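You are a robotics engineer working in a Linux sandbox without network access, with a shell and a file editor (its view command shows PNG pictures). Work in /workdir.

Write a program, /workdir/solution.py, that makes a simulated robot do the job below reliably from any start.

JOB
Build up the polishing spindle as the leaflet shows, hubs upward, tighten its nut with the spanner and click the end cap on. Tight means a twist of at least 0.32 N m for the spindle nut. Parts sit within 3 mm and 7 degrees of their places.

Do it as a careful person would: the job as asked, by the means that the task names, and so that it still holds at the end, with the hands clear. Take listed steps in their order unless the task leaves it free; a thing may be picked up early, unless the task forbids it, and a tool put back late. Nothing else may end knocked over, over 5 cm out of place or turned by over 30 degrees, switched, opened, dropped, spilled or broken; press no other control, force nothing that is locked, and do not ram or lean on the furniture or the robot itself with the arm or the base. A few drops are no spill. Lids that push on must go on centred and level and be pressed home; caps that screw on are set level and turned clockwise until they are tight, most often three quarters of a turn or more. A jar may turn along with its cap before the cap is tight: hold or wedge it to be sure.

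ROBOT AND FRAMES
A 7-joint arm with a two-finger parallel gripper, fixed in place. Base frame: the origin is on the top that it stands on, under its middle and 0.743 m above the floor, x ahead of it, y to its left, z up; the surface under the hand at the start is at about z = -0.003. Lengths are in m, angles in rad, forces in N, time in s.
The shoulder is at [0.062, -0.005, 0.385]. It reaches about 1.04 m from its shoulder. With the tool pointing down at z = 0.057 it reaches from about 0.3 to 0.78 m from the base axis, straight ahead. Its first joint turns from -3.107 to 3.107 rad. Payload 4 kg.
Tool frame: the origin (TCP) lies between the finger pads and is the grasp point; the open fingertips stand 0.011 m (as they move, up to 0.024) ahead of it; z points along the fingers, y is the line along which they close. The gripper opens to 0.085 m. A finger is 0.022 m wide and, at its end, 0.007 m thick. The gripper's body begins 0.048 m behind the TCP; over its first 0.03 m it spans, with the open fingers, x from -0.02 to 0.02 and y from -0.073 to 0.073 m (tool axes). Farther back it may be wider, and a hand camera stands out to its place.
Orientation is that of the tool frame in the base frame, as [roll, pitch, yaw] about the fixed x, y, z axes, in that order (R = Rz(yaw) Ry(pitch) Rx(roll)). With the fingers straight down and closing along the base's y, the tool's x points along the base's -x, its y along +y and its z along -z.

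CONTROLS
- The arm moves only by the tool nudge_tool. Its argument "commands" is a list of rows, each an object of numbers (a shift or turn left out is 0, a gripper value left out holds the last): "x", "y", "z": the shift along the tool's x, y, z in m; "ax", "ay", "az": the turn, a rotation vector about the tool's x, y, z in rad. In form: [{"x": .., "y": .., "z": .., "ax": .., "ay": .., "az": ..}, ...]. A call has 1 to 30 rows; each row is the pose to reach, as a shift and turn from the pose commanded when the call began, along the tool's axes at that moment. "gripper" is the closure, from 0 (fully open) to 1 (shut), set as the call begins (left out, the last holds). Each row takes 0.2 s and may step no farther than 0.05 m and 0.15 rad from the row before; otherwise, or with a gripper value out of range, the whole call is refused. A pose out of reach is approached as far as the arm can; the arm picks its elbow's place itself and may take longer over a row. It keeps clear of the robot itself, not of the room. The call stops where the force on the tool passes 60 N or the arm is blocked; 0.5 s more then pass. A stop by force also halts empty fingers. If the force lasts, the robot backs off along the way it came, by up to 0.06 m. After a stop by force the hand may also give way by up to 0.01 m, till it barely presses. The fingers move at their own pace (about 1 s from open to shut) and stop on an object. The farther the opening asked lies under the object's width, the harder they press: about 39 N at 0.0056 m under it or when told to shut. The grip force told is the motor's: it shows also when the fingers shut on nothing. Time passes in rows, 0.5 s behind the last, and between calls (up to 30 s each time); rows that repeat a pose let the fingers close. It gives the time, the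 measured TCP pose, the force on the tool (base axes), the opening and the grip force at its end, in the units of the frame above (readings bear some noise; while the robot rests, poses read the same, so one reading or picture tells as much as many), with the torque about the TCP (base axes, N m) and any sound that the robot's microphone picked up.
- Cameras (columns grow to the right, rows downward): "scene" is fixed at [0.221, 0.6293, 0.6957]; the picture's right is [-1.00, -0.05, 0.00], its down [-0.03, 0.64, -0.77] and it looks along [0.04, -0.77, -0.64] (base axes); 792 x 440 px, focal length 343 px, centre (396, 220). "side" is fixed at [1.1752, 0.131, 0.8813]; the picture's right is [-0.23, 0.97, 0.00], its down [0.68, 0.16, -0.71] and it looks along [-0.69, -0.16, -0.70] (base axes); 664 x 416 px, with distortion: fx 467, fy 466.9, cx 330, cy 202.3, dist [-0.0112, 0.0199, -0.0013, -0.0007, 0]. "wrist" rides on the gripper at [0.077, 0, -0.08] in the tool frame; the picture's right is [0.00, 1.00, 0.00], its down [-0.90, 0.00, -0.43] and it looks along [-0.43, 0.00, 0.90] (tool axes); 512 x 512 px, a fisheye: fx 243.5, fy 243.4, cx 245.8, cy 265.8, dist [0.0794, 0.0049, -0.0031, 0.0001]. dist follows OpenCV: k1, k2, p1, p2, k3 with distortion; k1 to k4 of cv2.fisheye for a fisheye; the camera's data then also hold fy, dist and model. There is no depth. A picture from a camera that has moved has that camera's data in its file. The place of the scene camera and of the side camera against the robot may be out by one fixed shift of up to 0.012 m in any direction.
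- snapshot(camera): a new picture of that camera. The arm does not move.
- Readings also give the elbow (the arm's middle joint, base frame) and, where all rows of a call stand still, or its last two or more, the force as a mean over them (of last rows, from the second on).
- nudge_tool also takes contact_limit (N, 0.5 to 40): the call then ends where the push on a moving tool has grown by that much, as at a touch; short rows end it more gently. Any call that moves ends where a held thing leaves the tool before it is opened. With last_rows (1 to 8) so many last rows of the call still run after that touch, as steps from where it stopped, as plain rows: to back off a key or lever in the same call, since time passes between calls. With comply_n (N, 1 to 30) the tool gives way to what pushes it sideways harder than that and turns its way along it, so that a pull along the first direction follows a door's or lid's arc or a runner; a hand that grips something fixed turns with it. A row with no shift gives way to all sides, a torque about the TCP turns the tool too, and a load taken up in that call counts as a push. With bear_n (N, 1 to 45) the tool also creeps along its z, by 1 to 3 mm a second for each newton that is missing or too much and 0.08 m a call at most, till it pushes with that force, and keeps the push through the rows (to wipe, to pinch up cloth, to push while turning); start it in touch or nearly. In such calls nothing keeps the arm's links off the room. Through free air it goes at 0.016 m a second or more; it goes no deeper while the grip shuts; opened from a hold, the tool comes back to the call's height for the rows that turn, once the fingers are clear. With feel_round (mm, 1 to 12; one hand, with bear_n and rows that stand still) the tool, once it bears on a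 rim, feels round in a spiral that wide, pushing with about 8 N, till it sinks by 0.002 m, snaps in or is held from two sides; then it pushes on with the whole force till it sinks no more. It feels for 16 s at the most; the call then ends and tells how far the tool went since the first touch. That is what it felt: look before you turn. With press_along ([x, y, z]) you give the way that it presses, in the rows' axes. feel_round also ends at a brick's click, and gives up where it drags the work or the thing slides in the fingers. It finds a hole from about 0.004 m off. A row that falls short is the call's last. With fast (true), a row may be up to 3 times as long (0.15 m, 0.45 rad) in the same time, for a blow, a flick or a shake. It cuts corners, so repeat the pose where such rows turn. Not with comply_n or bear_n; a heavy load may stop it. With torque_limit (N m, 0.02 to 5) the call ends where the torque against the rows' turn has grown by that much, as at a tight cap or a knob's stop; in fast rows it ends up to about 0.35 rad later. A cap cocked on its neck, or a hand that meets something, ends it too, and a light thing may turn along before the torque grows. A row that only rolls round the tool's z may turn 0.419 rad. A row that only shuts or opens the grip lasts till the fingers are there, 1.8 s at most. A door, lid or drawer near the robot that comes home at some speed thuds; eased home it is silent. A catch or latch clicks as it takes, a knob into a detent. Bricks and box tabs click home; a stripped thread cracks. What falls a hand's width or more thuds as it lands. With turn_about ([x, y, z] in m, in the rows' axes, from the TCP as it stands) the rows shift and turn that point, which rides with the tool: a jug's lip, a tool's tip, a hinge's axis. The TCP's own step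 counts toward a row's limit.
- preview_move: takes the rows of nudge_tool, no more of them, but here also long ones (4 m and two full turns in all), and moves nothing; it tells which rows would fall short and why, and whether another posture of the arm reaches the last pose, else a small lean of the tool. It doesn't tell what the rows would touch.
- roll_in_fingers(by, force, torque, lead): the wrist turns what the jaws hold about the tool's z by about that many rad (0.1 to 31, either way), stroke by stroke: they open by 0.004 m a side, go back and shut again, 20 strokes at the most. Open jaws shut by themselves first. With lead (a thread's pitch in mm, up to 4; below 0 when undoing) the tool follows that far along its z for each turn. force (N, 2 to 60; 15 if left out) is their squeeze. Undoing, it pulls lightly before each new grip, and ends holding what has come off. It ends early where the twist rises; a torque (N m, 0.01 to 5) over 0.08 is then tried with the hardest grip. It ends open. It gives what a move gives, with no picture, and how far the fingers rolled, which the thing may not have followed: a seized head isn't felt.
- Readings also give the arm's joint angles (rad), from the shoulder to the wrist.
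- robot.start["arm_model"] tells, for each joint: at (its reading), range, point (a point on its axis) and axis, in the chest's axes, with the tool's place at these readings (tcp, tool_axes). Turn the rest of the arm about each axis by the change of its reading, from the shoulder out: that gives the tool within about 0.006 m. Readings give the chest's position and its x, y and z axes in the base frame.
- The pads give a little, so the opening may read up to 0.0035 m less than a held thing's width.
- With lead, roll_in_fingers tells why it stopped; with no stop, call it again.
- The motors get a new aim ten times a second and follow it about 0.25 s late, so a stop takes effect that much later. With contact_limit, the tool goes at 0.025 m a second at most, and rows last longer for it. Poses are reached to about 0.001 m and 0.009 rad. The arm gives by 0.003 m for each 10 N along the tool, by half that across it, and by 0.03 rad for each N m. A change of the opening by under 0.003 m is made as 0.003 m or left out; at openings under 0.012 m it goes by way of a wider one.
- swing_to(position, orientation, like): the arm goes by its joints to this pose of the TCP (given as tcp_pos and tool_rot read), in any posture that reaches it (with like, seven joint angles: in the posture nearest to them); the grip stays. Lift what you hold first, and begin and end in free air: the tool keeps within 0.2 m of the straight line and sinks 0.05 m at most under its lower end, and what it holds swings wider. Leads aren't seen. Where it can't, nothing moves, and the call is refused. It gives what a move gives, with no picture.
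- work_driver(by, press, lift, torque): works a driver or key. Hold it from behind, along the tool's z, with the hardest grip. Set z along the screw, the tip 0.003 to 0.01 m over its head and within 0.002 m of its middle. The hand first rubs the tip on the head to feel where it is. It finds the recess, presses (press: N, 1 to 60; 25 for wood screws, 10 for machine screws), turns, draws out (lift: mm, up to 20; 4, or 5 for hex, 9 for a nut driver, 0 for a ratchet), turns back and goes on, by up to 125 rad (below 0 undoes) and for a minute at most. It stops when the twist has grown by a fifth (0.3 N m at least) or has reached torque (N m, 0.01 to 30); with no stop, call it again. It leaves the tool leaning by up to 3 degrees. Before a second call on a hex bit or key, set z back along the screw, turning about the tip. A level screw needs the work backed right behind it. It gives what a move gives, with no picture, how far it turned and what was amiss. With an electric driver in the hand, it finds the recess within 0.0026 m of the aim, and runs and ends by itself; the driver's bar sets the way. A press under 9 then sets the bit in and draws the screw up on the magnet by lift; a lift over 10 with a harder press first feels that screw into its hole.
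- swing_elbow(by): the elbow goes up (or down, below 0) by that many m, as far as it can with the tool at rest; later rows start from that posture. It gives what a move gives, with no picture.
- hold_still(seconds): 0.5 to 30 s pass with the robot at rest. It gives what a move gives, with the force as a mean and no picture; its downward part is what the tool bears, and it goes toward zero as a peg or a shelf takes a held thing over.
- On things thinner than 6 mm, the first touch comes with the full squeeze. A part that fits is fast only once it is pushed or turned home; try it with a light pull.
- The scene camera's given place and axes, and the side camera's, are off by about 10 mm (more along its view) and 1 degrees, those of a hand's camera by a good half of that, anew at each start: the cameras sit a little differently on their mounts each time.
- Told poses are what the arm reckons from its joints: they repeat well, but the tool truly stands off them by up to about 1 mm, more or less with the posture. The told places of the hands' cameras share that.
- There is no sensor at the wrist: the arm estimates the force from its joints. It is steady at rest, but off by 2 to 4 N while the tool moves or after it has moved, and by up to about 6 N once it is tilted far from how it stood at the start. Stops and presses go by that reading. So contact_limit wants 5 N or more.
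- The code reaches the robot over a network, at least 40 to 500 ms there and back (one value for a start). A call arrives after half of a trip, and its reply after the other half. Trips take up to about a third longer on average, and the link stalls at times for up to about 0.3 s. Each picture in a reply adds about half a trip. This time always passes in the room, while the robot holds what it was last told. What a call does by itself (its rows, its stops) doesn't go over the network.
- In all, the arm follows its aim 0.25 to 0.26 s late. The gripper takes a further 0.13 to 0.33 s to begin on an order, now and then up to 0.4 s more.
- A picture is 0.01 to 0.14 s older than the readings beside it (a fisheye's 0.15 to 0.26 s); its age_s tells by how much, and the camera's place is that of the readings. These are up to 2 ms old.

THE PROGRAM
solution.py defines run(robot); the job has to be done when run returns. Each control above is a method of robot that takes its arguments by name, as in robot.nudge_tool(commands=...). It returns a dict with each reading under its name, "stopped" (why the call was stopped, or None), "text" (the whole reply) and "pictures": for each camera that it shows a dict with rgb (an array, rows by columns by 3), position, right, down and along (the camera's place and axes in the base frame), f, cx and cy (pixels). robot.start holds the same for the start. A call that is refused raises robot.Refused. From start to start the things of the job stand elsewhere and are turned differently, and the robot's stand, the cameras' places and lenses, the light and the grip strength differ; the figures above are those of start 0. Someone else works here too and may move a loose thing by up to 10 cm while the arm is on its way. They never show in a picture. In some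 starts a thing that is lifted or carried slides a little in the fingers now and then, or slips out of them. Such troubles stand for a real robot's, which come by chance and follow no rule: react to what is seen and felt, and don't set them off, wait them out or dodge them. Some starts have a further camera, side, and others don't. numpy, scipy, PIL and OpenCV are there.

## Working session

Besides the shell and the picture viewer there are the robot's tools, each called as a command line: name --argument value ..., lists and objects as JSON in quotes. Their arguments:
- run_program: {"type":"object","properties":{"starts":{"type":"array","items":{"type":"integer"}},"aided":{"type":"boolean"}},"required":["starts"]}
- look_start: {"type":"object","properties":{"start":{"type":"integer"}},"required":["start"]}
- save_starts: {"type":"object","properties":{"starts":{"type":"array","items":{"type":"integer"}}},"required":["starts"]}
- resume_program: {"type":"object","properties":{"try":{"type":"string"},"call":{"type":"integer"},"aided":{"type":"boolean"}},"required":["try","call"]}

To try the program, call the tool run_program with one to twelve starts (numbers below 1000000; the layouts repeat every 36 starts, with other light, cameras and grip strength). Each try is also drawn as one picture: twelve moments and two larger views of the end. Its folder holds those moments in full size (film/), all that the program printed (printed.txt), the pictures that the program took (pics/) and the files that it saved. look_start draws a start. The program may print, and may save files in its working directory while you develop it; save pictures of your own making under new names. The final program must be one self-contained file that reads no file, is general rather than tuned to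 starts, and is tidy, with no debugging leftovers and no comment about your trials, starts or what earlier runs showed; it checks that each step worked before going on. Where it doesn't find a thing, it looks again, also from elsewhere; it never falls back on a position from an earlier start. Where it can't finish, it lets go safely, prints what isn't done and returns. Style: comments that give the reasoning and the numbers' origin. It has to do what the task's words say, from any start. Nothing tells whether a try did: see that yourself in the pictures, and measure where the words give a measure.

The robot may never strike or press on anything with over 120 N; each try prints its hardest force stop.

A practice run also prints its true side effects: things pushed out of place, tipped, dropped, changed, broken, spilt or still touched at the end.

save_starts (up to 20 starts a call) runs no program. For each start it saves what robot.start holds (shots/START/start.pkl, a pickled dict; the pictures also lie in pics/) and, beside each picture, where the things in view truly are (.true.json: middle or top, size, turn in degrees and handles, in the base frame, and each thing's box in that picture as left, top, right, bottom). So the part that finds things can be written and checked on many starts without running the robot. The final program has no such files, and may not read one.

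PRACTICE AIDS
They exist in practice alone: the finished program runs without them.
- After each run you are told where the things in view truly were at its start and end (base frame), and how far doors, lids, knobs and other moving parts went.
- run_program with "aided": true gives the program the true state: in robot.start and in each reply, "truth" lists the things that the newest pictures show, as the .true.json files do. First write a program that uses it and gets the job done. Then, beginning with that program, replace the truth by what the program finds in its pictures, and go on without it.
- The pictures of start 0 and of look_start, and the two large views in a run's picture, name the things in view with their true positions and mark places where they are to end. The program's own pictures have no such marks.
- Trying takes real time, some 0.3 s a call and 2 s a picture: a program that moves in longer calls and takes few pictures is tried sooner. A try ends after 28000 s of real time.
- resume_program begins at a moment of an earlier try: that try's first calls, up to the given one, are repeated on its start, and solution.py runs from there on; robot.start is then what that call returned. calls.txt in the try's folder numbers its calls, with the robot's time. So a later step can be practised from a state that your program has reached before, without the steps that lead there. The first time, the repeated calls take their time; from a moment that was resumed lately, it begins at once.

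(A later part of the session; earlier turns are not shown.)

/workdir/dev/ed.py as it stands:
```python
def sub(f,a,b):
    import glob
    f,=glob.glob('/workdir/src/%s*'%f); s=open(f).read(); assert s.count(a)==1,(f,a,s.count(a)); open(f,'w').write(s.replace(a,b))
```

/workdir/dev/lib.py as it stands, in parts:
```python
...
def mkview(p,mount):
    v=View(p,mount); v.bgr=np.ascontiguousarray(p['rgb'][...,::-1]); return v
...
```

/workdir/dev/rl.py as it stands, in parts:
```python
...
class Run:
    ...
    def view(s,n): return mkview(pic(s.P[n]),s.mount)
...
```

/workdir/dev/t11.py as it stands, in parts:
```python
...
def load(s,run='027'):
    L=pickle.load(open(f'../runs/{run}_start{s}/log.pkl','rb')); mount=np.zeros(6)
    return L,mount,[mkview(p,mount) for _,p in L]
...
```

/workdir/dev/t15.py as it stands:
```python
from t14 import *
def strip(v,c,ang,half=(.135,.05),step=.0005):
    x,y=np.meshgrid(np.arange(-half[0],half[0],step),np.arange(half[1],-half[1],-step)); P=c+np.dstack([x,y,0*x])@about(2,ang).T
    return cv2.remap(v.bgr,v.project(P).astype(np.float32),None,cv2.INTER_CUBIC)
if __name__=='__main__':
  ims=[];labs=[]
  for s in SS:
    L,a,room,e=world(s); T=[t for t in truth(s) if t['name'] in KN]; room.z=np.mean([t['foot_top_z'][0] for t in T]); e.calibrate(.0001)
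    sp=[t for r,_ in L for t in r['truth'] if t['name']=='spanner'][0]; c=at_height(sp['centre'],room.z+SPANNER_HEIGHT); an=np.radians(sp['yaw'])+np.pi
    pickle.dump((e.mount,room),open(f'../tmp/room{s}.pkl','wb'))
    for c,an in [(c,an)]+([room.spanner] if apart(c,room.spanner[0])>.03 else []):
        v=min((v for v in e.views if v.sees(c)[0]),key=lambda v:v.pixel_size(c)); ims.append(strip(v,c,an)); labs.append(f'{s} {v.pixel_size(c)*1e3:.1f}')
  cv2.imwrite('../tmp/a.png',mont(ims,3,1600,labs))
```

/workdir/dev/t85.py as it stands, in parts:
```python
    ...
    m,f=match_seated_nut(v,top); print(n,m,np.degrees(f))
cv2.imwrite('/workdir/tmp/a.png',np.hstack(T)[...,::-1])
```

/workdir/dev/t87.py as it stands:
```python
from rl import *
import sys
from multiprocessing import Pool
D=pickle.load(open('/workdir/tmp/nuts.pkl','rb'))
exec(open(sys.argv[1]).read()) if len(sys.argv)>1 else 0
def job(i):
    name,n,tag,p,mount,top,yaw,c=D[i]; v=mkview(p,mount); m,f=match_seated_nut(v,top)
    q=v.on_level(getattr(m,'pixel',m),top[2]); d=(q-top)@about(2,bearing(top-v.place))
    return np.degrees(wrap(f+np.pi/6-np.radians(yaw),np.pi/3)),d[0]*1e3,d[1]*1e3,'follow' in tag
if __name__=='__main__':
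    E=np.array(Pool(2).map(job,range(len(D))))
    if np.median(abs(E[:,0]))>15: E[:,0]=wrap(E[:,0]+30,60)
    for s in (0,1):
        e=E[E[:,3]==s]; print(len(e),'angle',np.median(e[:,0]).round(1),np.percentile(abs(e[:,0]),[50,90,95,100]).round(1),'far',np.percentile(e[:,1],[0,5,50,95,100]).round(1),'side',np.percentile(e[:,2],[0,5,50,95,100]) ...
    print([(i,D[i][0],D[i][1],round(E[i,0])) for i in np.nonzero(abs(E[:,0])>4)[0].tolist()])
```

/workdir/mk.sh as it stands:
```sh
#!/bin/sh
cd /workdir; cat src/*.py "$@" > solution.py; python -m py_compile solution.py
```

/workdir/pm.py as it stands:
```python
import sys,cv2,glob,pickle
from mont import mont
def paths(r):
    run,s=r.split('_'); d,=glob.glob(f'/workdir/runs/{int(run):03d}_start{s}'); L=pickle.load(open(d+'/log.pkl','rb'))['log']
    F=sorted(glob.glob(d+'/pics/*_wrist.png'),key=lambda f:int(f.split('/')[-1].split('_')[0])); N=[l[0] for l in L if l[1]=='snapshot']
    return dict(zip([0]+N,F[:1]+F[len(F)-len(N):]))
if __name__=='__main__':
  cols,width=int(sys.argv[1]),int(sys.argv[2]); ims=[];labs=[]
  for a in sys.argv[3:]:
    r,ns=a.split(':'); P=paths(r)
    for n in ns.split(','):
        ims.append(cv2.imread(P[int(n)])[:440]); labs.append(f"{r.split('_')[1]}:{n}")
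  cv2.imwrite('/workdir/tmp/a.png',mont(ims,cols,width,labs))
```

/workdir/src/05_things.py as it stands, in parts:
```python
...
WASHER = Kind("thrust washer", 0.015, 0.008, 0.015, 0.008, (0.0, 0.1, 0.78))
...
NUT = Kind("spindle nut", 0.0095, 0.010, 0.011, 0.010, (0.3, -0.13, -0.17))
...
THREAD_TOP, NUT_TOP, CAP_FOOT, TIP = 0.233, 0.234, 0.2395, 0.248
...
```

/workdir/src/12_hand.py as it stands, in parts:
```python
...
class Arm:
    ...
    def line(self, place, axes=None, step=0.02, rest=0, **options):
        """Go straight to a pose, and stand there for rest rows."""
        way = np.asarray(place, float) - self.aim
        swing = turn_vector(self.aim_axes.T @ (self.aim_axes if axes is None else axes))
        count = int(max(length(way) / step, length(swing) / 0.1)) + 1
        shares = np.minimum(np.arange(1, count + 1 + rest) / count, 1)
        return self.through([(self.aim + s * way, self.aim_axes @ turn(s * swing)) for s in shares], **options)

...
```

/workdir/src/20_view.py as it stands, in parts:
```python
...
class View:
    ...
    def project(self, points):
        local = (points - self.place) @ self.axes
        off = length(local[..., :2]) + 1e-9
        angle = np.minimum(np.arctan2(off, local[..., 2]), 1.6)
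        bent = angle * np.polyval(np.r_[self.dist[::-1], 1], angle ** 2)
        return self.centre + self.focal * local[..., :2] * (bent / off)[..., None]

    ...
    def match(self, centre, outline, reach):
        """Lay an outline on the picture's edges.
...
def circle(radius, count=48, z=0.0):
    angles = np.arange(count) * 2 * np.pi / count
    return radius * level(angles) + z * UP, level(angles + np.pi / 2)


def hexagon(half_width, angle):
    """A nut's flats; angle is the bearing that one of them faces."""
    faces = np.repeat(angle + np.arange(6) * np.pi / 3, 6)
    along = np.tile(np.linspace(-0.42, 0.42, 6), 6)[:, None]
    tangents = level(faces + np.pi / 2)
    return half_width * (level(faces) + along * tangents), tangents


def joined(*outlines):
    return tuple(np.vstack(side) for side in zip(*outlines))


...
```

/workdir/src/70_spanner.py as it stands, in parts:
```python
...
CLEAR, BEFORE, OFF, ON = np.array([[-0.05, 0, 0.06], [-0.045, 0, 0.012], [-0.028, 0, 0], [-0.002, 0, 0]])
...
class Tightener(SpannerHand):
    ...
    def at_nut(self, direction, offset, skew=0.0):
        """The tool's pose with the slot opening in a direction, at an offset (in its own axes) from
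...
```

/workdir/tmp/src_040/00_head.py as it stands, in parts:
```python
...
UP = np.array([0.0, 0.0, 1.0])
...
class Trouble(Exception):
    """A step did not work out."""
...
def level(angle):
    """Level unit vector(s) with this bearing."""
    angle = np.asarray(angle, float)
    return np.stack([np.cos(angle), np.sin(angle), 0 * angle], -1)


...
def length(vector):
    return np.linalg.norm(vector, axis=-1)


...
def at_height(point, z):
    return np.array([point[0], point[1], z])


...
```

```bash
cd /workdir/dev; export OMP_NUM_THREADS=1 OPENBLAS_NUM_THREADS=1; cat > m2.py <<'E'
import os
P=eval(os.environ.get('P','{}'))
def match_seated_nut(view, top):
    toward = view.place - top
    def outline(angle):
        points, tangents = joined(hexagon(NUT.radius, angle), circle(0.006, 18))
        shown = points @ toward > -0.75 * length(points) * length(toward[:2])      # the tip hides the rest
        foot, along = hexagon(NUT.radius, angle)
        near = np.cross(along, UP) @ toward > 0.15 * length(toward)
        corners = NUT.rim * level(angle + np.pi / 6 + np.arange(6) * np.pi / 3)
        corners = corners[corners @ toward > P.get('c',-0.4) * NUT.rim * length(toward[:2])]
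        upright = (corners[:, None] - np.outer(np.linspace(0.002, 0.008, P.get('n',6)), UP)).reshape(-1, 3)
        ring, rt = circle(WASHER.radius, P.get('w',1), -NUT.height)
        front = ring @ toward > -0.4 * WASHER.radius * length(toward[:2]) - NUT.height*toward[2]
        return joined((points[shown], tangents[shown]), (foot[near] - NUT.height * UP, along[near]), (upright, 0 * upright + UP),(ring[front],rt[front]))
    angles = np.radians(np.arange(0, 60, 2))
    matches = [view.match(top, outline(angle), 0.002) for angle in angles]
    shares = np.array([match.share for match in matches])
    return max(matches, key=quality), np.angle(np.sum((shares - shares.min()) ** 4 * np.exp(6j * angles))) / 6
E
for p in "{}" "dict(n=4)" "dict(c=0.3,n=8)" "dict(w=24)"; do echo $p; P=$p python t87.py m2.py | head -2; done;  for p in "dict(blur=.9)" "dict(blur=1.5)" "dict(s=.2)" "dict(s=.02)" "dict(w=[1,.3,.3])" "dict(nofl=1)" "dict(fl=.017)"; do echo $p; P=$p python t87.py m1.py | head -2; done
cat > t88.py <<'E'
from rl import *
import sys
D=pickle.load(open('/workdir/tmp/nuts.pkl','rb')); T=[]
for i in eval(sys.argv[1]):
    name,n,tag,p,mount,top,yaw,c=D[i]; v=mkview(p,mount); uv=v.project(top); im=cv2.resize(cv2.getRectSubPix(np.asarray(p['rgb']),(64,64),tuple(map(float,uv))),(256,256),interpolation=cv2.INTER_CUBIC)
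    for z in (0,-.01):
      for q in v.project(at_height(c,top[2]+z)+.011*level(np.radians(yaw)+np.pi/6+np.arange(6)*np.pi/3)): cv2.circle(im,tuple(np.int32((q-uv)*4+127.5).tolist()),1,(255,0,0),-1)
    cv2.putText(im,str(i),(2,14),0,.5,(0,255,255)); T.append(im)
cv2.imwrite('/workdir/tmp/a.png',np.vstack([np.hstack(T[:5]),np.hstack(T[5:])])[...,::-1])
E
python t88.py "[1,5,10,11,28,44,48,53,73,111]"
```

```text
{}
35 angle -0.2 [1.1 2.  2.6 3.9] far [-0.8 -0.8 -0.2  0.5  0.7] side [-0.7 -0.6 -0.   0.6  0.9]
101 angle -1.2 [1.4 3.3 3.9 8.6] far [-2.6 -1.6 -0.   1.6  3.6] side [-1.  -0.6 -0.   1.1  1.3]
dict(n=4)
35 angle -0.3 [0.8 2.  2.1 3.1] far [-0.8 -0.7 -0.2  0.4  0.7] side [-0.7 -0.6 -0.1  0.6  0.9]
101 angle -0.9 [1.2 2.9 3.5 6.9] far [-2.6 -1.5 -0.1  1.7  3.6] side [-1.1 -0.6  0.   1.1  1.3]
dict(c=0.3,n=8)
35 angle -0.2 [ 0.9  3.2  3.9 19.5] far [-0.8 -0.7 -0.2  0.4  0.6] side [-0.7 -0.6 -0.   0.6  0.9]
101 angle -0.9 [ 1.2  4.3  8.1 10.2] far [-2.5 -1.6 -0.1  1.6  3.6] side [-1.  -0.5 -0.   1.1  1.4]
dict(w=24)
35 angle -0.1 [1.  2.7 3.1 3.8] far [-0.9 -0.9 -0.2  0.4  0.6] side [-0.6 -0.5 -0.1  0.6  1. ]
101 angle -0.9 [ 1.2  3.   3.6 10.2] far [-2.6 -1.5 -0.1  1.5  3.4] side [-1.2 -0.6 -0.   1.   1.3]
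dict(blur=.9)
35 angle 0.0 [1.  2.  2.3 3. ] far [-1.5 -1.3 -0.5  0.1  0.2] side [-0.9 -0.7 -0.2  0.6  1. ]
101 angle 3.0 [ 3.  9. 10. 28.] far [-2.3 -2.1 -0.   1.2  3.1] side [-0.9 -0.7 -0.   1.1  1.4]
dict(blur=1.5)
35 angle 0.0 [1. 3. 3. 7.] far [-1.8 -1.5 -0.6  0.   0.5] side [-1.2 -0.7 -0.2  0.7  1. ]
101 angle 1.0 [ 3.  7.  9. 28.] far [-2.3 -2.1 -0.2  1.1  3.1] side [-1.1 -0.8 -0.1  1.   1.1]
dict(s=.2)
35 angle -0.0 [1.  2.  2.3 3. ] far [-1.3 -1.3 -0.5  0.1  0.2] side [-0.9 -0.7 -0.2  0.6  1. ]
101 angle 2.0 [ 3.  9. 11. 17.] far [-2.2 -2.1 -0.   1.1  3.1] side [-1.1 -0.8 -0.1  1.1  1.4]
dict(s=.02)
35 angle 0.0 [1. 3. 3. 7.] far [-1.8 -1.5 -0.5  0.1  0.5] side [-1.2 -0.7 -0.2  0.8  1. ]
101 angle 1.0 [ 3.  7.  9. 28.] far [-2.4 -2.1 -0.   1.3  3.1] side [-1.1 -0.8 -0.1  1.   1.4]
dict(w=[1,.3,.3])
35 angle 0.0 [1.  3.  3.3 5. ] far [-1.9 -1.6 -0.7 -0.1  0. ] side [-1.2 -0.7 -0.2  0.8  1. ]
101 angle -0.0 [ 3. 13. 17. 30.] far [-2.3 -2.2 -0.6  1.7  3.1] side [-1.5 -0.9 -0.2  1.1  1.4]
dict(nofl=1)
35 angle -0.0 [1.  2.6 3.  3. ] far [-0.8 -0.7 -0.1  0.5  0.6] side [-0.7 -0.6 -0.1  0.7  1.1]
101 angle 2.0 [ 2.  7.  8. 11.] far [-2.1 -1.6  0.1  1.7  3.1] side [-1.  -0.5 -0.   1.1  1.4]
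dict(fl=.017)
35 angle -0.0 [1.  2.6 3.  3. ] far [-1.  -0.8 -0.1  0.5  0.6] side [-0.7 -0.6 -0.1  0.6  1. ]
101 angle 2.0 [ 3.  7.  8. 15.] far [-2.1 -1.3  0.   1.3  3.1] side [-0.8 -0.6 -0.1  1.   1.4]
```

View /workdir/tmp/a.png

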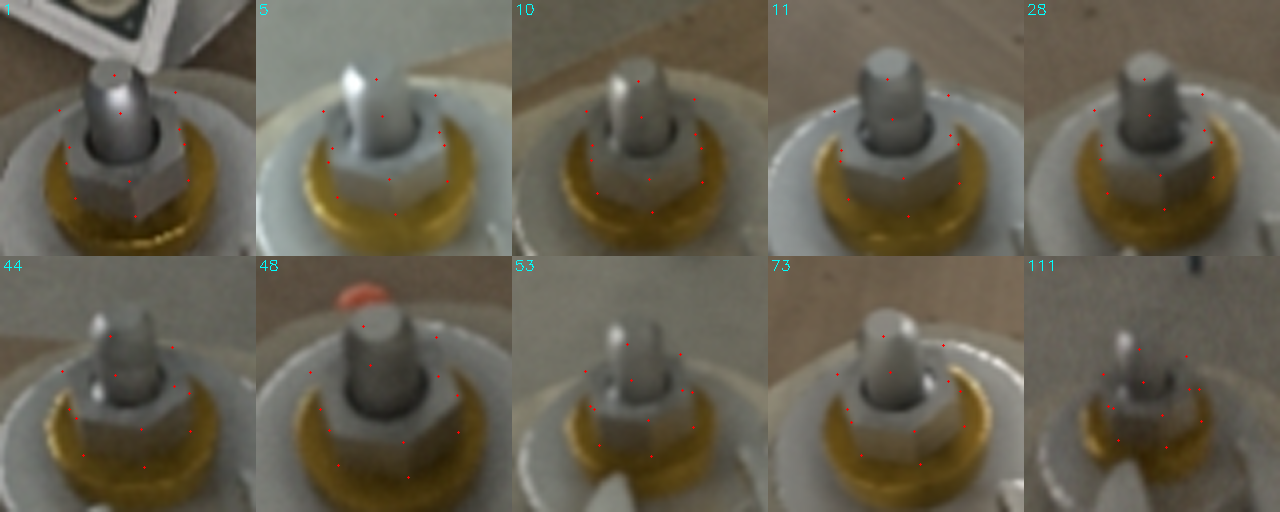

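```bash
cd /workdir; cp -r src tmp/src_047; cd dev; python - <<'E'
from ed import sub
sub('25','''        return joined((points[shown], tangents[shown]), (foot[near] - NUT.height * UP, along[near]))
''','''        corners = NUT.rim * level(angle + (np.arange(6) + 0.5) * np.pi / 3)
        corners = corners[corners @ toward > -0.4 * NUT.rim * length(toward[:2])]
        upright = np.vstack([corners - depth * UP for depth in np.linspace(0.2, 0.8, 4) * NUT.height])
        return joined((points[shown], tangents[shown]), (foot[near] - NUT.height * UP, along[near]),
                      (upright, np.tile(UP, (len(upright), 1))))
''')
sub('70','''        arm.line(*self.at_nut(self.corner, OFF, 0.35), step=0.008)
''','''        if not arm.line(*self.at_nut(self.corner, OFF, 0.35), step=0.008):
            raise Trouble("the spanner does not reach the nut from this side")
''')
sub('40','''        if self.spindle is not None:
            # With the wrist nearly stretched, swing_to may stray from the straight way by some centimetres.
            near = (length(places - self.spindle - TIP * UP) < 0.17).any(1)
            cost += 3 * (cost - 0.5) * (near & (np.abs(q[..., 5]).min(1) < 0.5))
''','')
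sub('12','''(0.7, 0.5, 0.35, 0.2) if share * span > 0.2]:''','''(0.7, 0.5, 0.35, 0.25, 0.17, 0.1) if share * span > 0.2]:''')
sub('12','''            if (length(tcp - np.linspace(tcp[0], tcp[-1], 9)).max() < 0.15
                    and tcp[:, 2].min() > min(tcp[0, 2], tcp[-1, 2]) - 0.04):
''','''            # It also evens out the tool's tilt between the ends; 0.05 rad of that moves the wrist by 15 mm.
            even = tool[0, 2] + tool[-1, 2]
            if (length(tcp - np.linspace(tcp[0], tcp[-1], 9)).max() < 0.15
                    and tcp[:, 2].min() > min(tcp[0, 2], tcp[-1, 2]) - 0.04
                    and length(tool[4, 2] - even / length(even)) < 0.05):
''')
sub('12','for _ in range(15):','for _ in range(20):')
E
cd ..; ./mk.sh dev/hook.py; cd dev; python t87.py; cat ../src/50_eyes* 
```

```text
35 angle -0.3 [0.7 1.9 2.3 3.1] far [-0.8 -0.7 -0.2  0.4  0.7] side [-0.7 -0.6 -0.1  0.6  0.9]
101 angle -0.9 [1.2 3.  3.9 6.9] far [-2.6 -1.5  0.   1.7  3.6] side [-1.1 -0.6 -0.   1.1  1.3]
[(17, '37_19', 511, -7), (27, '37_19', 946, -5), (38, '40_1', 362, -4), (109, '47_125', 505, 4), (111, '47_125', 552, -6)]
# ---------------------------------------------------------------- looking round

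class Eyes:
    """Looks with the wrist camera and keeps the room's picture of things up to date."""

    def __init__(self, arm, room):
        self.arm, self.room = arm, room
        self.mount = np.zeros(6)
        self.views = [View(arm.robot.start["pictures"]["wrist"], self.mount)]     # of the survey
        self.camera = (self.views[0].told_place - arm.place) @ arm.axes

    def picture(self):
        self.arm.rest()     # a picture is up to 0.26 s old
        return View(self.arm.robot.snapshot(camera="wrist")["pictures"]["wrist"], self.mount)

    def look(self, spot, distance, heading, lean=0.2):
        """A picture of a spot, from as near to this distance, heading and lean as there is room for."""
        arm, room = self.arm, self.room
        if arm.opening < 0.08:
            arm.jaws(OPEN)
        turns, leans, scales = (a.ravel() for a in np.meshgrid(
            np.radians(np.arange(-180, 180, 20)), [0.2, 0.45, 0.7, 0.9], [0.8, 1, 1.3, 1.7]))
        R = hand_axes(heading + turns, leans)
        # The spot shows between the picture's middle and its upper rim, clear of the fingers.
        sight = about(1, -0.2) @ UP
        p = spot - R @ self.camera - (distance * scales)[:, None] * (R @ sight)
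        hidden = ~in_sight(spot, p + R @ self.camera, STAND, 0.35)
        cost = np.abs(turns) + 2 * np.abs(leans - lean) + 3 * np.abs(scales - 1) + 3 * hidden
        plans = room.plans(arm.joints, [(p, R)], hand_balls(OPEN) + [0, 0, 0, 0.02], room.solids(), cost)
        travel(arm, room, [plan for plan in plans if p[plan.index, 2] > room.z + 0.05])
        return self.picture()

    # -------- the survey at the beginning

    def survey(self):
        """Look the bench over from high up, then the spindle's plate from close by."""
        arm, room = self.arm, self.room

        def add(*wish):
            try:
                self.views.append(self.look(*wish))
            except Trouble as trouble:
                print(f"One view is left out: {trouble}.")

        heading = bearing(arm.axes[:, 0])
        room.edges = find_bench(self.views, room.z)
        for change in (0, -np.sign(arm.joints[6]) * np.pi / 2):
            add(room.bench_middle if room.edges else np.array([0.45, 0, room.z]), 0.55, heading + change)
            room.edges = find_bench(self.views, room.z)
        for change in (0, 1.5, 3.0):
            self.find_furniture()
            along, offset = room.sides[-1]
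            half = along * (offset - along @ room.bench_middle)
            for share in (-0.6, -0.2, 0.2, 0.6):
                add(room.bench_middle + share * half, 0.42, bearing(share * half) + change)
            if self.find_furniture():
                break
        else:
            raise Trouble("the spindle or the leaflet is not to be seen")
        self.calibrate()
        room.spanner = max(filter(None, (find_spanner(view, room.z + ON_REST) for view in self.views)),
                           key=lambda spanner: spanner.score, default=None)
        heading = bearing(arm.axes[:, 0])
        for n in range(4):
            add(room.spindle, 0.24, heading + n * np.pi / 2, 0.8)
        self.calibrate()

    def find_furniture(self):
        room = self.room
        room.edges = find_bench(self.views, room.z)
        if not room.edges:
            raise Trouble("the bench is not to be seen")
        spots = room.bench_cells(0.03)
        room.board = find_board(self.views, spots[room.inside_bench(spots) > 0.05])
        room.spindle, room.plate_angle = find_plate(self.views, room.bench_cells(0.003), 0.003) or (None, 0.0)
        if room.board is not None:
            self.place_walls()
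        return room.board is not None and room.spindle is not None

    def place_walls(self):
        """The wall is behind the long side on which the leaflet stands, and the bench has an
        upstand there. Beyond its ends there may be a pillar."""
        room = self.room
        leaflet = room.board[0] + 0.1 * level(room.board[1]) - room.bench_middle
        back, depth = max(room.sides[:2], key=lambda side: side[0] @ leaflet)
        room.walls = [(back, depth - 0.04)] + [(normal, offset + 0.08) for normal, offset in room.sides[2:]]

    def widen_bench(self, view):
        """The stand hides an end of the bench from the survey; a later picture may show more of it."""
        edges = find_bench(self.views + [view], self.room.z, self.room.sides[:2])
        if sum(offset for _, offset in edges) > sum(offset for _, offset in self.room.edges) + 0.03:
            self.views.append(view)
            self.room.edges = edges
            self.place_walls()

    def calibrate(self, z_doubt=0.01):
        """Find the camera's mount and the bench's height for which all views put each round part
        at one place. Then take stock of everything anew."""
        room, views = self.room, self.views
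        seen = [(n, KINDS.index(part.kind), view.project(part.place + part.kind.height * UP), part.kind.height, part.grain)
                for n, view in enumerate(views) for part in find_parts(view, room.z)
                if part.kind not in (NUT, CAP) and part.score > SURE and part.grain < 0.004]
        if len(seen) < 12:
            raise Trouble("too few parts are to be seen")
        numbers, kinds, uv, heights, grains = map(np.array, zip(*seen))

        def places(x):
            self.mount[:] = x[:6]
            return np.vstack([view.on_level(uv[numbers == n], x[6] + heights[numbers == n, None])[:, :2]
                              for n, view in enumerate(views)])

        def misfit(x, i, j):
            at = places(x)
            doubt = np.hypot(0.001, 0.3 * np.hypot(grains[i], grains[j]))     # the arm's and the pixels'
            return np.r_[((at[i] - at[j]) / doubt[:, None]).ravel(), x[:6] / 0.01, (x[6] - room.z) / z_doubt]

        x = np.r_[self.mount, room.z]
        for gate in (0.045, 0.015, 0.006):      # like parts lie over 0.05 m apart
            at = places(x)
            pairs = np.nonzero((numbers[:, None] < numbers) & (kinds[:, None] == kinds) & (length(at[:, None] - at) < gate))
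            x = least_squares(misfit, x, args=pairs, x_scale=0.001, loss="soft_l1").x
        self.mount[:], room.z = x[:6], x[6]

        self.find_furniture()
        self.find_axis()
        room.parts = []
        for view in views:
            self.note(view)

    def find_axis(self):
        """The spindle stands in the middle of its plate's four bolts."""
        room = self.room
        if room.spindle is None:
            raise Trouble("the spindle is not to be seen")
        for reach in (0.009, 0.004):
            offsets = BOLT_CIRCLE * level(room.plate_angle + np.pi / 4 + np.arange(4) * np.pi / 2)
            seen = []
            for view in self.views:
                for offset in offsets:
                    bolt = room.spindle + offset + BOLT_TOP * UP
                    if view.sees(bolt)[0] and view.pixel_size(bolt) < 0.002:
                        match = view.match(bolt, circle(BOLT_RADIUS, 24), reach)
                        if quality(match) > 0.55:
                            seen.append((offset, view.on_level(match.pixel, bolt[2]) - bolt, view.pixel_size(bolt)))
            if len(seen) >= 4:
                offset, error, grain = map(np.array, zip(*seen))
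                x = least_squares(lambda x: ((error - x[2] * np.cross(UP, offset))[:, :2] - x[:2]).ravel()
                                  / np.repeat(0.7 * grain, 2), np.zeros(3), loss="soft_l1").x
                room.spindle, room.plate_angle = room.spindle + at_height(x, 0), room.plate_angle + x[2]

    # -------- keeping up with what moves

    def note(self, view):
        """Enter the parts that a picture shows, and strike those where it shows bare wood."""
        room = self.room

        def gone(part):
            points = part.place + circle(0.75 * part.kind.rim, 12, part.kind.rim_height)[0]
            return (view.pixel_size(part.place) < 0.25 * part.kind.radius and view.sees(points).all()
                    and pixels(view.wood, view.project(points)).mean() > 0.8)

        room.parts = [part for part in room.parts if not gone(part)]
        toppled = [part for kind in PROFILES if kind in room.fallen for part in find_toppled(view, room.z, kind)]
        for new in find_parts(view, room.z) + toppled:
            olds = [old for old in room.parts if apart(old.place, new.place) < max(old.kind.rim, new.kind.rim)]
            # The newer sighting counts unless it is clearly the poorer.
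            if (new.score > 0.3 and all(new.score / new.grain > 0.8 * old.score / old.grain for old in olds)
                    and room.in_the_open(view, new)):
                room.parts = [part for part in room.parts if part not in olds] + [new]

    def sweep(self, first_spots):
        """Pictures of these spots, and then of the whole bench, twice over."""
        room = self.room

        def spots():
            yield from first_spots
            for shift in (0.05, 0.15):
                cells = room.bench_cells(0.2).reshape(-1, 3) + [shift, shift, 0]
                yield from sorted(cells[room.inside_bench(cells) > 0], key=lambda cell: apart(cell, self.arm.place))

        for spot in spots():
            try:
                view = self.look(at_height(spot, room.z), 0.3, bearing(spot) + room.random.uniform(-1.5, 1.5))
            except Trouble:
                continue
            self.widen_bench(view)
            self.note(view)
            yield view

    def find_spanner(self):
        """Look closely where the spanner is thought to be, and then everywhere."""
        room = self.room
        for view in self.sweep([] if room.spanner is None else [room.spanner.middle] * 4):
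            spanner = find_spanner(view, room.z + ON_REST)
            if room.rest is not None and not (spanner and room.on_rest(spanner)):
                spanner = find_spanner(view, room.z + ON_BENCH) or spanner
            if spanner and room.inside_bench(spanner.middle) > 0:
                room.spanner = spanner
                return
        raise Trouble("the spanner is not to be seen")

    def top_of_stack(self, view, kind):
        """How far above its seat a part of this kind is on the spindle; None if it isn't."""
        seat = at_height(self.room.spindle, self.room.stack_top + kind.height)
        # Light differs with the height, so only the hue is held to closely.
        like = view.likeness(kind.tint, np.r_[0.8, 0.1 + 0.3 * np.abs(kind.tint[1:])])
        best = (0.3, None)
        for z in np.arange(seat[2], self.room.z + TIP + kind.height, 0.006):
            top = at_height(seat, z)
            if view.sees(top)[0]:
                match, _ = match_part(view, kind, top, 0.003)
                face = view.project(top + circle((kind.radius + BORE) / 2)[0])
                score = quality(match) * np.median(pixels(like, face)) ** 0.5
                if score > best[0]:
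                    ray = view.ray(match.pixel)
                    best = (score, view.place[2] + ray[2] * apart(view.place, seat) / length(ray[:2]) - seat[2])
        return best[1]
```

```bash
cd /workdir; cat src/60_parts*; cat dev/hook.py | cut -c1-240
```

```text
# ---------------------------------------------------------------- handling the parts

HEADINGS = np.radians(np.arange(0, 360, 10))
# A part is led down the whole shaft, which clears the camera from a lean of 0.87 on.
# Beyond 1.05 the back of the hand would meet the bench.
THREADING_LEANS = (0.92, 1.0)
TIPPING_LEANS = (-0.7, -0.57, 0.87, 1.0)      # a right angle apart; under -0.7 the camera would meet the bench
ANY_LEANS = (-0.25, 0.0, 0.3, 0.6, 0.85, 1.0)
ROOMY = 0.004       # the least room for the hand that covers the errors of sight and arm

# offset is the middle of the part's underside, in tool axes.
Held = namedtuple("Held", "kind offset lean")


def pad_point(lean, width):
    """Where, in tool axes, the underside of a gripped part has its middle: level with the pads'
    lowest corner, and centred in the width that they have 5 mm above it."""
    t, h = np.maximum(np.abs(lean), 1e-6), 0.005
    front = np.minimum(h / np.tan(t), 0.022 * np.cos(t) - (h - 0.022 * np.sin(t)) * np.tan(t))
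    ahead = (front - h * np.tan(t)) / 2
    return np.stack([np.where(lean < 0, -1, 1) * (ahead * np.cos(t) - 0.011), 0 * t,
                     fingertip(width) + ahead * np.sin(t)], -1)


class Fitter:
    """Takes parts from the bench to the spindle."""

    def __init__(self, arm, room, eyes):
        self.arm, self.room, self.eyes = arm, room, eyes
        self.wanted = self.held = None      # the kind whose turn it is, and what the hand holds

    def back_off(self, distance=0.06):
        self.arm.shift(-distance * self.arm.aim_axes[:, 2])

    def point_at(self, spot, opening=0.0, shaft=True):
        """Bring the fingertips straight down to 25 mm over a spot."""
        arm, room = self.arm, self.room
        R = hand_axes(HEADINGS, 0 * HEADINGS)
        p = np.tile(spot + fingertip(opening) * UP, (len(R), 1))
        arm.jaws(opening)
        plans = room.plans(arm.joints, [(p + 0.025 * UP, R), (p, R)], hand_balls(opening), room.solids(shaft=shaft))
        arm.line(p[0] + 0.025 * UP, R[travel(arm, room, plans).index])

    def feel_bench(self):
        """Sight gives the bench's height to 3 mm, a light touch to 0.5 mm."""
        arm, room = self.arm, self.room
        spots = room.free_spots(room.spindle)[:30]
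        patches = spots[:, None] + grid((0, 0), 0.025, 0.005, 0).reshape(-1, 3)
        bareness = plan_view(self.eyes.views, lambda view: view.wood, patches).mean(1)
        self.point_at(room.random.choice(spots[np.argsort(-bareness)[:5]]))
        missed = arm.shift(-0.035 * UP, step=0.002, contact_limit=6)
        z = arm.place[2] - fingertip(0)
        self.back_off()
        if missed or abs(z - room.z) > 0.006:
            self.eyes.note(self.eyes.picture())
            raise Trouble("the fingers did not meet the bench where it was seen")
        room.z = z

    # -------- picking up

    def grips(self, part, leans):
        """Plans for gripping a part, and the places, axes, leans and ways out that they index."""
        kind, turns = part.kind, HEADINGS
        askew = wrap(turns + np.pi / 2, np.pi / 3) * (kind is NUT)      # a nut is best held by its flats
        if part.toppled == 1:       # the fingers slant toward its foot, of which a spacer has two
            turns = np.radians([170, 180, 190] + [-10, 0, 10] * (kind is SPACER))
            askew = wrap(turns, np.pi)
        cost = np.tile(12 * np.abs(askew), len(leans))
        slants, leans = (a.ravel() for a in np.meshgrid(part.angle + turns, leans))
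        R = hand_axes(slants + np.pi * (leans < 0), leans)
        floor = part.place + (kind.rim_height if kind in WHEELS else 0) * UP
        if part.toppled:            # the side that it will rest on is to be flush with the pads' foremost corner
            floor = floor - 0.006 * level(slants)
        p = floor - turned(R, pad_point(leans, 2 * kind.radius))
        out = 0.03 * (UP - R[:, :, 2])
        plans = self.room.plans(self.arm.joints, [(p + share * out, R) for share in (1, 0.3, 0.02)],
                                hand_balls(2 * kind.radius + 0.011), self.room.solids(part), cost)
        return plans, list(zip(p, R, leans, out))

    def approach(self, part, leans):
        """Bring the open fingers before a part. Gives the grip that is planned."""
        plans, choices = self.grips(part, leans)
        self.arm.jaws(2 * part.kind.radius + 0.011)
        return choices[travel(self.arm, self.room, plans).index]

    def has_hold(self, kind):
        """Whether the jaws stand at the part's width, less the pads' give or plus a nut's corners."""
        return -0.0045 < self.arm.opening - 2 * kind.radius < 0.004

    def close_on(self, part, p, R, lean, out):
        """Grip a part and lift it. The fingertips find the floor by touch and close 1 mm above it;
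        they advance as they close."""
        arm, kind, width = self.arm, part.kind, 2 * part.kind.radius
        self.room.parts.remove(part)
        arm.line(p + 0.3 * out, R)
        if arm.line(p + 0.012 * UP, step=0.005, contact_limit=8):
            arm.line(p - 0.008 * UP, step=0.0025, contact_limit=6)
        rise = arm.place[2] - p[2] + (fingertip(width) - fingertip(arm.opening)) * np.cos(lean)
        if -0.004 < rise < 0.016:       # after a fall, it may lie with one edge on something
            arm.line(p + (rise + 0.001) * UP, R)
            arm.jaws(width - 0.01)
        if not self.has_hold(kind):
            arm.jaws(width + 0.011)
            arm.line(p + out, R)
            self.eyes.note(self.eyes.picture())
            raise Trouble(f"the fingers did not get hold of the {kind.name}")
        self.held = Held(kind, (part.place + max(rise, 0) * UP - arm.place) @ R * [1, 0, 1], lean)
        arm.through([(arm.aim + 0.012 * UP, R), (arm.aim + out / 2, R), (p + out, R)])

    def see_again(self, part, view):
        """The part as a new picture shows it; None if it is not there."""
        self.eyes.note(view)
        return next((other for other in self.room.parts
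                     if other.kind is part.kind and apart(other.place, part.place) < part.kind.radius), None)

    def pick(self, part, leans):
        """Pick up a part that stands upright."""
        room, kind = self.room, part.kind
        p, R, lean, out = self.approach(part, leans)

        # It may have been moved meanwhile, or have been mistaken from afar.
        view = self.eyes.picture()
        there = self.see_again(part, view)
        match, _ = match_part(view, kind, part.place + kind.height * UP, 0.006)
        if not there or there.toppled or quality(match) < 0.4:
            room.parts = [other for other in room.parts if other is not part]
            raise Trouble(f"the {kind.name} does not stand where it was seen")
        there.place = at_height(view.on_level(match.pixel, room.z + kind.height), room.z)
        p = p + there.place - at_height(p + R @ pad_point(lean, 2 * kind.radius), room.z)
        if room.hand_gap(p[None] + 0.001 * UP, R[None], hand_balls(self.arm.opening), room.solids(there))[0] < 0:
            raise Trouble(f"something lies in the way to the {kind.name}")
        self.close_on(there, p, R, lean, out)

    def stand_up(self, part):
        """Grip a toppled part aslant, tip the hand through a right angle and set it down, until it stands."""
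        for _ in range(4):
            part = self.see_again(part, self.eyes.look(part.place, 0.17, bearing(self.arm.axes[:, 0]), 0.45))
            if not part or not part.toppled:
                return
            self.close_on(part, *self.approach(part, TIPPING_LEANS))
            lean = self.held.lean - np.sign(self.held.lean) * np.pi / 2
            self.held = Held(part.kind, pad_point(lean, 2 * part.kind.radius), lean)
            part = self.set_down()

    def candidates(self, kind):
        """The parts of a kind that stand on the bench, after looking for them and righting them if need be."""
        room = self.room

        def known(least):
            return [part for part in room.parts if part.kind is kind and part.score > least]

        if not known(SURE):
            for _ in self.eyes.sweep([part.place for part in room.parts if part.score <= SURE]):
                if known(SURE):
                    break
        for part in known(SURE):
            if part.toppled:
                self.stand_up(part)
        standing = [part for part in known(SURE) or known(0) if not part.toppled]
        if not standing:
            raise Trouble(f"no {kind.name} is seen standing on the bench")
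        return standing

    def take(self, kind, leans):
        """Get a part of this kind into the hand, at one of these leans."""
        self.wanted = kind
        # The far ones go first, before the stack has grown into the arm's way.
        parts = sorted(self.candidates(kind), key=lambda part: -apart(part.place, self.arm.kin.shoulder))
        for part in parts:
            if any(plan.gap > ROOMY for plan in self.grips(part, leans)[0][:5]):
                return self.pick(part, leans)
        # None has room for that grip: carry one to a bare place with any grip.
        part = max(parts, key=lambda part: max([plan.gap for plan in self.grips(part, ANY_LEANS)[0]], default=0))
        self.pick(part, ANY_LEANS)
        return self.pick(self.set_down(), leans)

    # -------- carrying

    def carry(self, above, down_to, shaft):
        """Bring the part's underside to a point, from where there is room to lower it to a height
        and to back off. Then look whether it has slid, and make up for that."""
        arm, room, (kind, offset, lean) = self.arm, self.room, self.held
        R = hand_axes(HEADINGS, lean + 0 * HEADINGS)
        top, low = above - R @ offset, at_height(above, down_to) - R @ offset
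        poses = [(p, R) for p in (top, (top + low) / 2, low, low - 0.06 * R[:, :, 2])]
        rim = offset + circle(max(kind.rim - 0.01, 0), 12, 0.01)[0] @ R[0]
        plans = room.plans(arm.joints, poses, hand_balls(2 * kind.radius + 0.012), room.solids(shaft=shaft))
        index = travel(arm, room, plans, np.column_stack([rim, np.full(12, 0.01)])).index
        arm.line(top[index], R[index])

        view = self.eyes.picture()
        expected = arm.place + arm.axes @ offset + kind.height * UP
        match, _ = match_part(view, kind, expected, 0.008)
        if quality(match) > 0.45 and lean > 0.5:      # with less lean the pads hide too much of it
            slide = (view.on_level(match.pixel, expected[2]) - expected) @ R[index] * [1, 0, 1]
            self.held = self.held._replace(offset=offset + slide)

    @property
    def underside(self):
        return self.arm.place + self.arm.axes @ self.held.offset

    def lead(self, point, R, **options):
        """Move the part's underside straight to a point."""
        return self.arm.line(point - R @ self.held.offset, R, **options)

    def let_go(self):
        self.arm.jaws(2 * self.held.kind.radius + 0.012)
        self.held = None
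        self.back_off()

    def set_down(self):
        """Put the part on a bare place of the bench."""
        room = self.room
        spot = room.free_spots(self.arm.place)[0]
        self.carry(spot + 0.04 * UP, room.z, True)
        self.lead(spot - 0.005 * UP, self.arm.aim_axes, step=0.003, contact_limit=7)
        room.parts.append(Part(self.held.kind, spot, bearing(self.arm.axes[:, 1]), SURE + 0.01, 0.003))
        self.let_go()
        return room.parts[-1]

    def lower_onto_spindle(self, seat):
        """Lead the part down over the tip until it stops; seat is the height where it should."""
        arm, room = self.arm, self.room
        tip = room.spindle + TIP * UP
        self.carry(tip + 0.02 * UP, seat, False)
        R = arm.aim_axes
        # If it stands on the tip or on the shaft's shoulder, try again a little to each side.
        for miss in np.vstack([np.zeros(3), circle(0.0015, 6)[0], circle(0.003, 10)[0]]):
            self.lead(tip + miss + 0.005 * UP, R, rest=1)
            self.lead(at_height(tip + miss, seat - 0.006), R, step=0.01, contact_limit=10)
            for _ in range(3):
                if seat + 0.003 < self.underside[2] < tip[2] - 0.005:     # it rubs: give way sideways
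                    self.lead(at_height(self.underside, seat - 0.006), R, step=0.01, contact_limit=14, comply_n=4)
            if self.underside[2] < max(seat + 0.004, room.z + THREAD_TOP - 0.006):
                break
            self.lead(at_height(self.underside, tip[2] + 0.005), R, step=0.006)
        else:
            raise Trouble(f"the {self.held.kind.name} does not go over the spindle's tip")
        # The shaft has pushed the part toward where its axis truly is.
        room.spindle = room.spindle + 0.3 * at_height(self.underside - room.spindle, 0)

    # -------- the leaflet's steps

    def height_on_spindle(self, kind):
        """How far above its seat the top part is seen, if it is of this kind."""
        eyes, room = self.eyes, self.room
        height = eyes.top_of_stack(eyes.picture(), kind)
        for change in (0.5, -1.5):
            if height is None or height > 0.004:
                view = eyes.look(at_height(room.spindle, room.stack_top), 0.2, bearing(self.arm.axes[:, 0]) + change, 0.9)
                height = eyes.top_of_stack(view, kind)
        return height

    def stack(self, kind):
        """Put the next part on the spindle."""
        room = self.room
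        self.take(kind, THREADING_LEANS)
        try:
            self.lower_onto_spindle(room.stack_top)
            felt_home = abs(self.underside[2] - room.stack_top) < 0.003 and self.has_hold(kind)
        except Slipped:
            if apart(self.underside, room.spindle) > 0.005:
                raise
            felt_home = False       # it may have run down the shaft by itself
        self.let_go()
        if not felt_home and self.height_on_spindle(kind) is None:
            raise Slipped(f"the {kind.name} is not on the spindle")
        room.stack.append(kind)

    def roll_nut(self, height):
        """Roll the nut down from this height over its seat until it just touches. Gives its new height."""
        arm, left, stopped = self.arm, 2 * np.pi * height / PITCH, None
        for _ in range(10):
            # Noise can feign so small a twist. After an early stop it goes on more firmly, but only to the seat.
            by, torque = (min(left, 31), 0.18) if stopped else (31, 0.06)
            reply = arm.call("roll_in_fingers", by=by, lead=1000 * PITCH, torque=torque)
            left, stopped = left - reply["fingers rolled"], reply["stopped"]
            if stopped and left < 0.2:
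                break
        arm.jaws(0.04)
        self.back_off()
        height = self.height_on_spindle(NUT)
        if height is None:
            raise Slipped("the nut is not on the spindle")
        return height

    def run_nut_down(self):
        """Set the nut on the thread and roll it down with the fingers, leaving the rest to the spanner."""
        room = self.room
        self.take(NUT, [0.0])
        self.lower_onto_spindle(room.z + THREAD_TOP + 0.001)
        self.held = None
        height = self.roll_nut(NUT.height)
        for _ in range(2):
            if height > 0.004:
                self.point_at(at_height(room.spindle, room.stack_top + height + 0.002), 0.04, shaft=False)
                self.arm.shift(-0.025 * UP, step=0.003, contact_limit=8)
                height = self.roll_nut(height)
        if height > 0.004:
            raise Trouble("the nut has not run down")
        room.stack.append(NUT)

    def set_cap(self):
        arm, room = self.arm, self.room
        self.take(CAP, [0.0])
        arm.snapped = False
        self.lower_onto_spindle(room.z + CAP_FOOT)
        self.let_go()
        room.stack.append(CAP)

    def press_cap(self):
        """Press on the cap's dome with the shut fingertips, harder and harder until it clicks."""
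        arm = self.arm
        self.point_at(self.room.spindle + (CAP_FOOT + CAP.height) * UP, shaft=False)
        arm.shift(-0.035 * UP, step=0.002, contact_limit=8)
        for _ in range(14):
            if not arm.snapped and length(arm.force) < 48:      # push fits take 45 N at most
                arm.shift(-0.003 * UP, step=0.001, rest=2)
        self.back_off()
        if not arm.snapped:
            raise Trouble("no click was heard")




# ======== development hook
import pickle,sys,time,traceback
np.set_printoptions(suppress=True,precision=4,linewidth=250)
_T=[]; _L=[]; _J=[]
def _f(x,n=1,k=1): return '['+' '.join('%.*f'%(n,v*k) for v in np.ravel(x))+']'
class Proxy:
    def __init__(s,r): s.r=r; s.start=r.start; s.Refused=r.Refused; s.n=0; s.truth=None
    def __getattr__(s,name):
        def f(**k):
            st=[fr.name for fr in traceback.extract_stack()[:-1] if fr.name not in('w','call','through','line','<lambda>','persist','run','_run','<module>','main','_run_code','_run_module_as_main')][-4:]
            r=getattr(s.r,name)(**k); s.n+=1; s.truth=r.get('truth') if name=='snapshot' else s.truth
            _L.append((s.n,name,st,{a:b for a,b in r.items() if a!='pictures'},k))
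            if name=='swing_to' and not r['stopped'] and np.abs(np.array(k['like'])-r['joint angles']).max()>.15: _T.append(f"# OTHER POSTURE {_f(k['like'],2)} {r['joint angles']}")
            if name=='snapshot': _T.append(f"{s.n} PIC {'/'.join(st)}")
            elif name!='hold_still':
                ex=[l[:90] for l in r['text'].split('\n') if l.startswith('heard') or 'out of reach' in l or l.startswith('fingers rolled')]
                _T.append(f"{s.n} {r['t']:.0f} {'/'.join(st)} {_f(r['tcp_pos'],1,1e3)} F{_f(r['wrist_force'],0)} o{r['opening']*1e3:.1f} {(r['stopped'] or '')[:45]} {' '.join(ex)}")
            return r
        return f
def _wrap(cls,name,show):
    g=getattr(cls,name)
    def w(self,*a,**k):
        t=time.time(); r=g(self,*a,**k)
        try: _T.append(f'# {name} '+str(show(self,r,*a)))
        except Exception as e: _T.append(f'# {name} ?? {e!r}')
        return r
    setattr(cls,name,w)
def _tr(o,name,near):
    T=[t for t in (o.arm.robot.truth or []) if t['name']==name]
    return min(T,key=lambda t:length(np.array(t['centre'])-near)) if T else None
def _carry(f,r,*a):
    t=_tr(f,f.held.kind.name,f.underside)
    return f"{f.held.kind.name} off{_f(f.held.offset,1,1e3)}"+(f" err{_f(f.underside-at_height(t['centre'],t['foot_top_z'][0]),1,1e3)} tilt {t['tilt']}" if t else '')
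def _sp(s,r,*a):
    t=_tr(s,'spanner',s.arm.place); m=s.arm.place+s.arm.axes@s.middle; ax=s.arm.axes@s.axes
    return f"slot{_f((s.slot-s.gripped[0])@s.axes,1,1e3)} side {s.side} pitch {np.degrees(np.arcsin(ax[2,0])):.1f} yaw {np.degrees(bearing(-ax[:,0])):.1f} "+(f"true yaw {t['yaw']} tilt {t['tilt']} dc{_f((t['centre']-m)@ax,1,1e3)} ft{_f(t['f
def _cal(e,r,*a):
    pickle.dump((e.mount,e.room),open('room.pkl','wb')) if 0 else pickle.dump(_state(),open('room.pkl','wb'))
    return f"{_f(e.mount,1,1e3)} sp{_f(e.room.spindle,1,1e3)} parts {len(e.room.parts)} {e.room.spanner}"
def _state():
    j=_J[0]; r=j.room
    return dict(n=j.arm.robot.n,mount=j.eyes.mount.copy(),joints=j.arm.joints,parts=[(p.kind.name,p.place,p.angle,p.score,p.grain) for p in r.parts],stack=[k.name for k in r.stack],spanner=r.spanner and tuple(r.spanner),rest=r.rest and tupl
_S=[]
_wrap(Eyes,'calibrate',_cal)
_wrap(Eyes,'top_of_stack',lambda e,r,v,k:(k.name,r))
_wrap(Eyes,'find_spanner',lambda e,r:e.room.spanner)
_wrap(Fitter,'carry',_carry)
_wrap(Fitter,'pick',lambda f,r,p,l:f"{p.kind.name} at{_f(p.place,0,1e3)} off{_f(f.held.offset,1,1e3)} lean {f.held.lean}")
_wrap(Fitter,'lower_onto_spindle',lambda f,r,seat:f"{f.held.kind.name} {_f(f.underside-at_height(f.room.spindle,seat),1,1e3)} sp{_f(f.room.spindle,1,1e3)}")
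_wrap(Tightener,'face_nut',lambda s,r:f"{(np.degrees(s.corner)+30)%60:.1f} {(_tr(s,'spindle nut',s.nut_top) or {}).get('yaw',0)%60} {_f((s.nut_top-s.room.spindle)@about(2,s.corner),1,1e3)} pull {r}")
_wrap(Tightener,'see_nut',lambda s,r,*a:f"{(np.degrees(s.corner)+30)%60:.1f} {(_tr(s,'spindle nut',s.nut_top) or {}).get('yaw',0)%60}")
_wrap(Tightener,'follow_slot',_sp)
_wrap(Tightener,'twist',lambda s,r:(round(r,2),s.arm.reply['ft_torque'][2]))
_wrap(Job,'persist',lambda j,r,st:(_S.append(_state()),st.name,r,j.arm.robot.n)[1:])
_wrap(Job,'__init__',lambda j,r,*a:_J.append(j))
_print=print
def print(*a): _T.append('## '+' '.join(map(str,a))); _print(_J[0].arm.robot.n,*a)
_run=run
def run(robot):
    try: _run(Proxy(robot))
    finally:
        open('trace.txt','w').write('\n'.join(_T)+'\n'); pickle.dump(dict(log=_L,states=_S,start={k:v for k,v in robot.start.items() if k!='pictures'}),open('log.pkl','wb'))
```

```bash
cd /workdir/dev; python t70.py 47 | cut -c1-220 | head -40; cd ..; ./mk.sh dev/hook.py
```

```text
47_114 377 n3 stop=             d=112.2 dF=[ 19.2   1.8   0.9] steps  2 twmax 0.10 nut -24
47_114 394 n3 stop=             d=100.0 dF=[ -0.8   2.1  -1.7] steps 34 twmax 0.48 nut -35
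47_114 440 n3 stop=             d=112.0 dF=[ 17.1   4.9  -0.1] steps  2 twmax 0.30 nut -23
47_114 457 n3 stop=             d=100.0 dF=[ -0.3   0.2  -2.1] steps 25 twmax 1.98 nut -22
47_125 458 n1 stop=             d=131.5 dF=[  0.0   0.0   0.0] steps  0 twmax 0.00 nut 0
47_125 516 n3 stop=             d=106.5 dF=[ -1.4  -0.1  -1.7] steps 22 twmax 1.75 nut -19
47_125 572 n3 stop=             d=105.5 dF=[  1.7  -2.2   0.4] steps  9 twmax 1.63 nut -4
47_147 401 n3 stop=             d=102.7 dF=[ -3.6   2.2   0.7] steps 25 twmax 1.19 nut -23
47_157 378 n3 stop=             d=101.2 dF=[ -2.4   0.5   0.5] steps 23 twmax 1.72 nut -22
47_159 392 n3 stop=             d=103.0 dF=[  1.5  -0.2  -0.8] steps 24 twmax 1.55 nut -23
47_160 363 n3 stop=             d=101.3 dF=[ -0.2  -1.4  -1.4] steps 24 twmax 1.51 nut -23
47_162 389 n3 stop=             d=101.5 dF=[  2.1   0.3  -1.4] steps 26 twmax 1.80 nut -23
47_165 389 n3 stop=             d=100.0 dF=[ -1.4   0.8  -0.7] steps 25 twmax 1.71 nut -22
47_168 371 n3 stop=             d=101.9 dF=[ -1.0  -1.2   0.5] steps 25 twmax 1.57 nut -23
47_169 397 n3 stop=             d=113.1 dF=[ 19.3   4.1   0.7] steps  2 twmax 0.30 nut -21
47_169 414 n3 stop=             d=101.1 dF=[ -1.3   0.5   2.1] steps 29 twmax 1.59 nut -29
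47_171 381 n3 stop=             d=101.9 dF=[ -1.7   0.7  -0.2] steps 24 twmax 1.74 nut -23
47_172 371 n3 stop=             d=100.2 dF=[ -2.8  -1.7  -0.3] steps 26 twmax 1.96 nut -23
```

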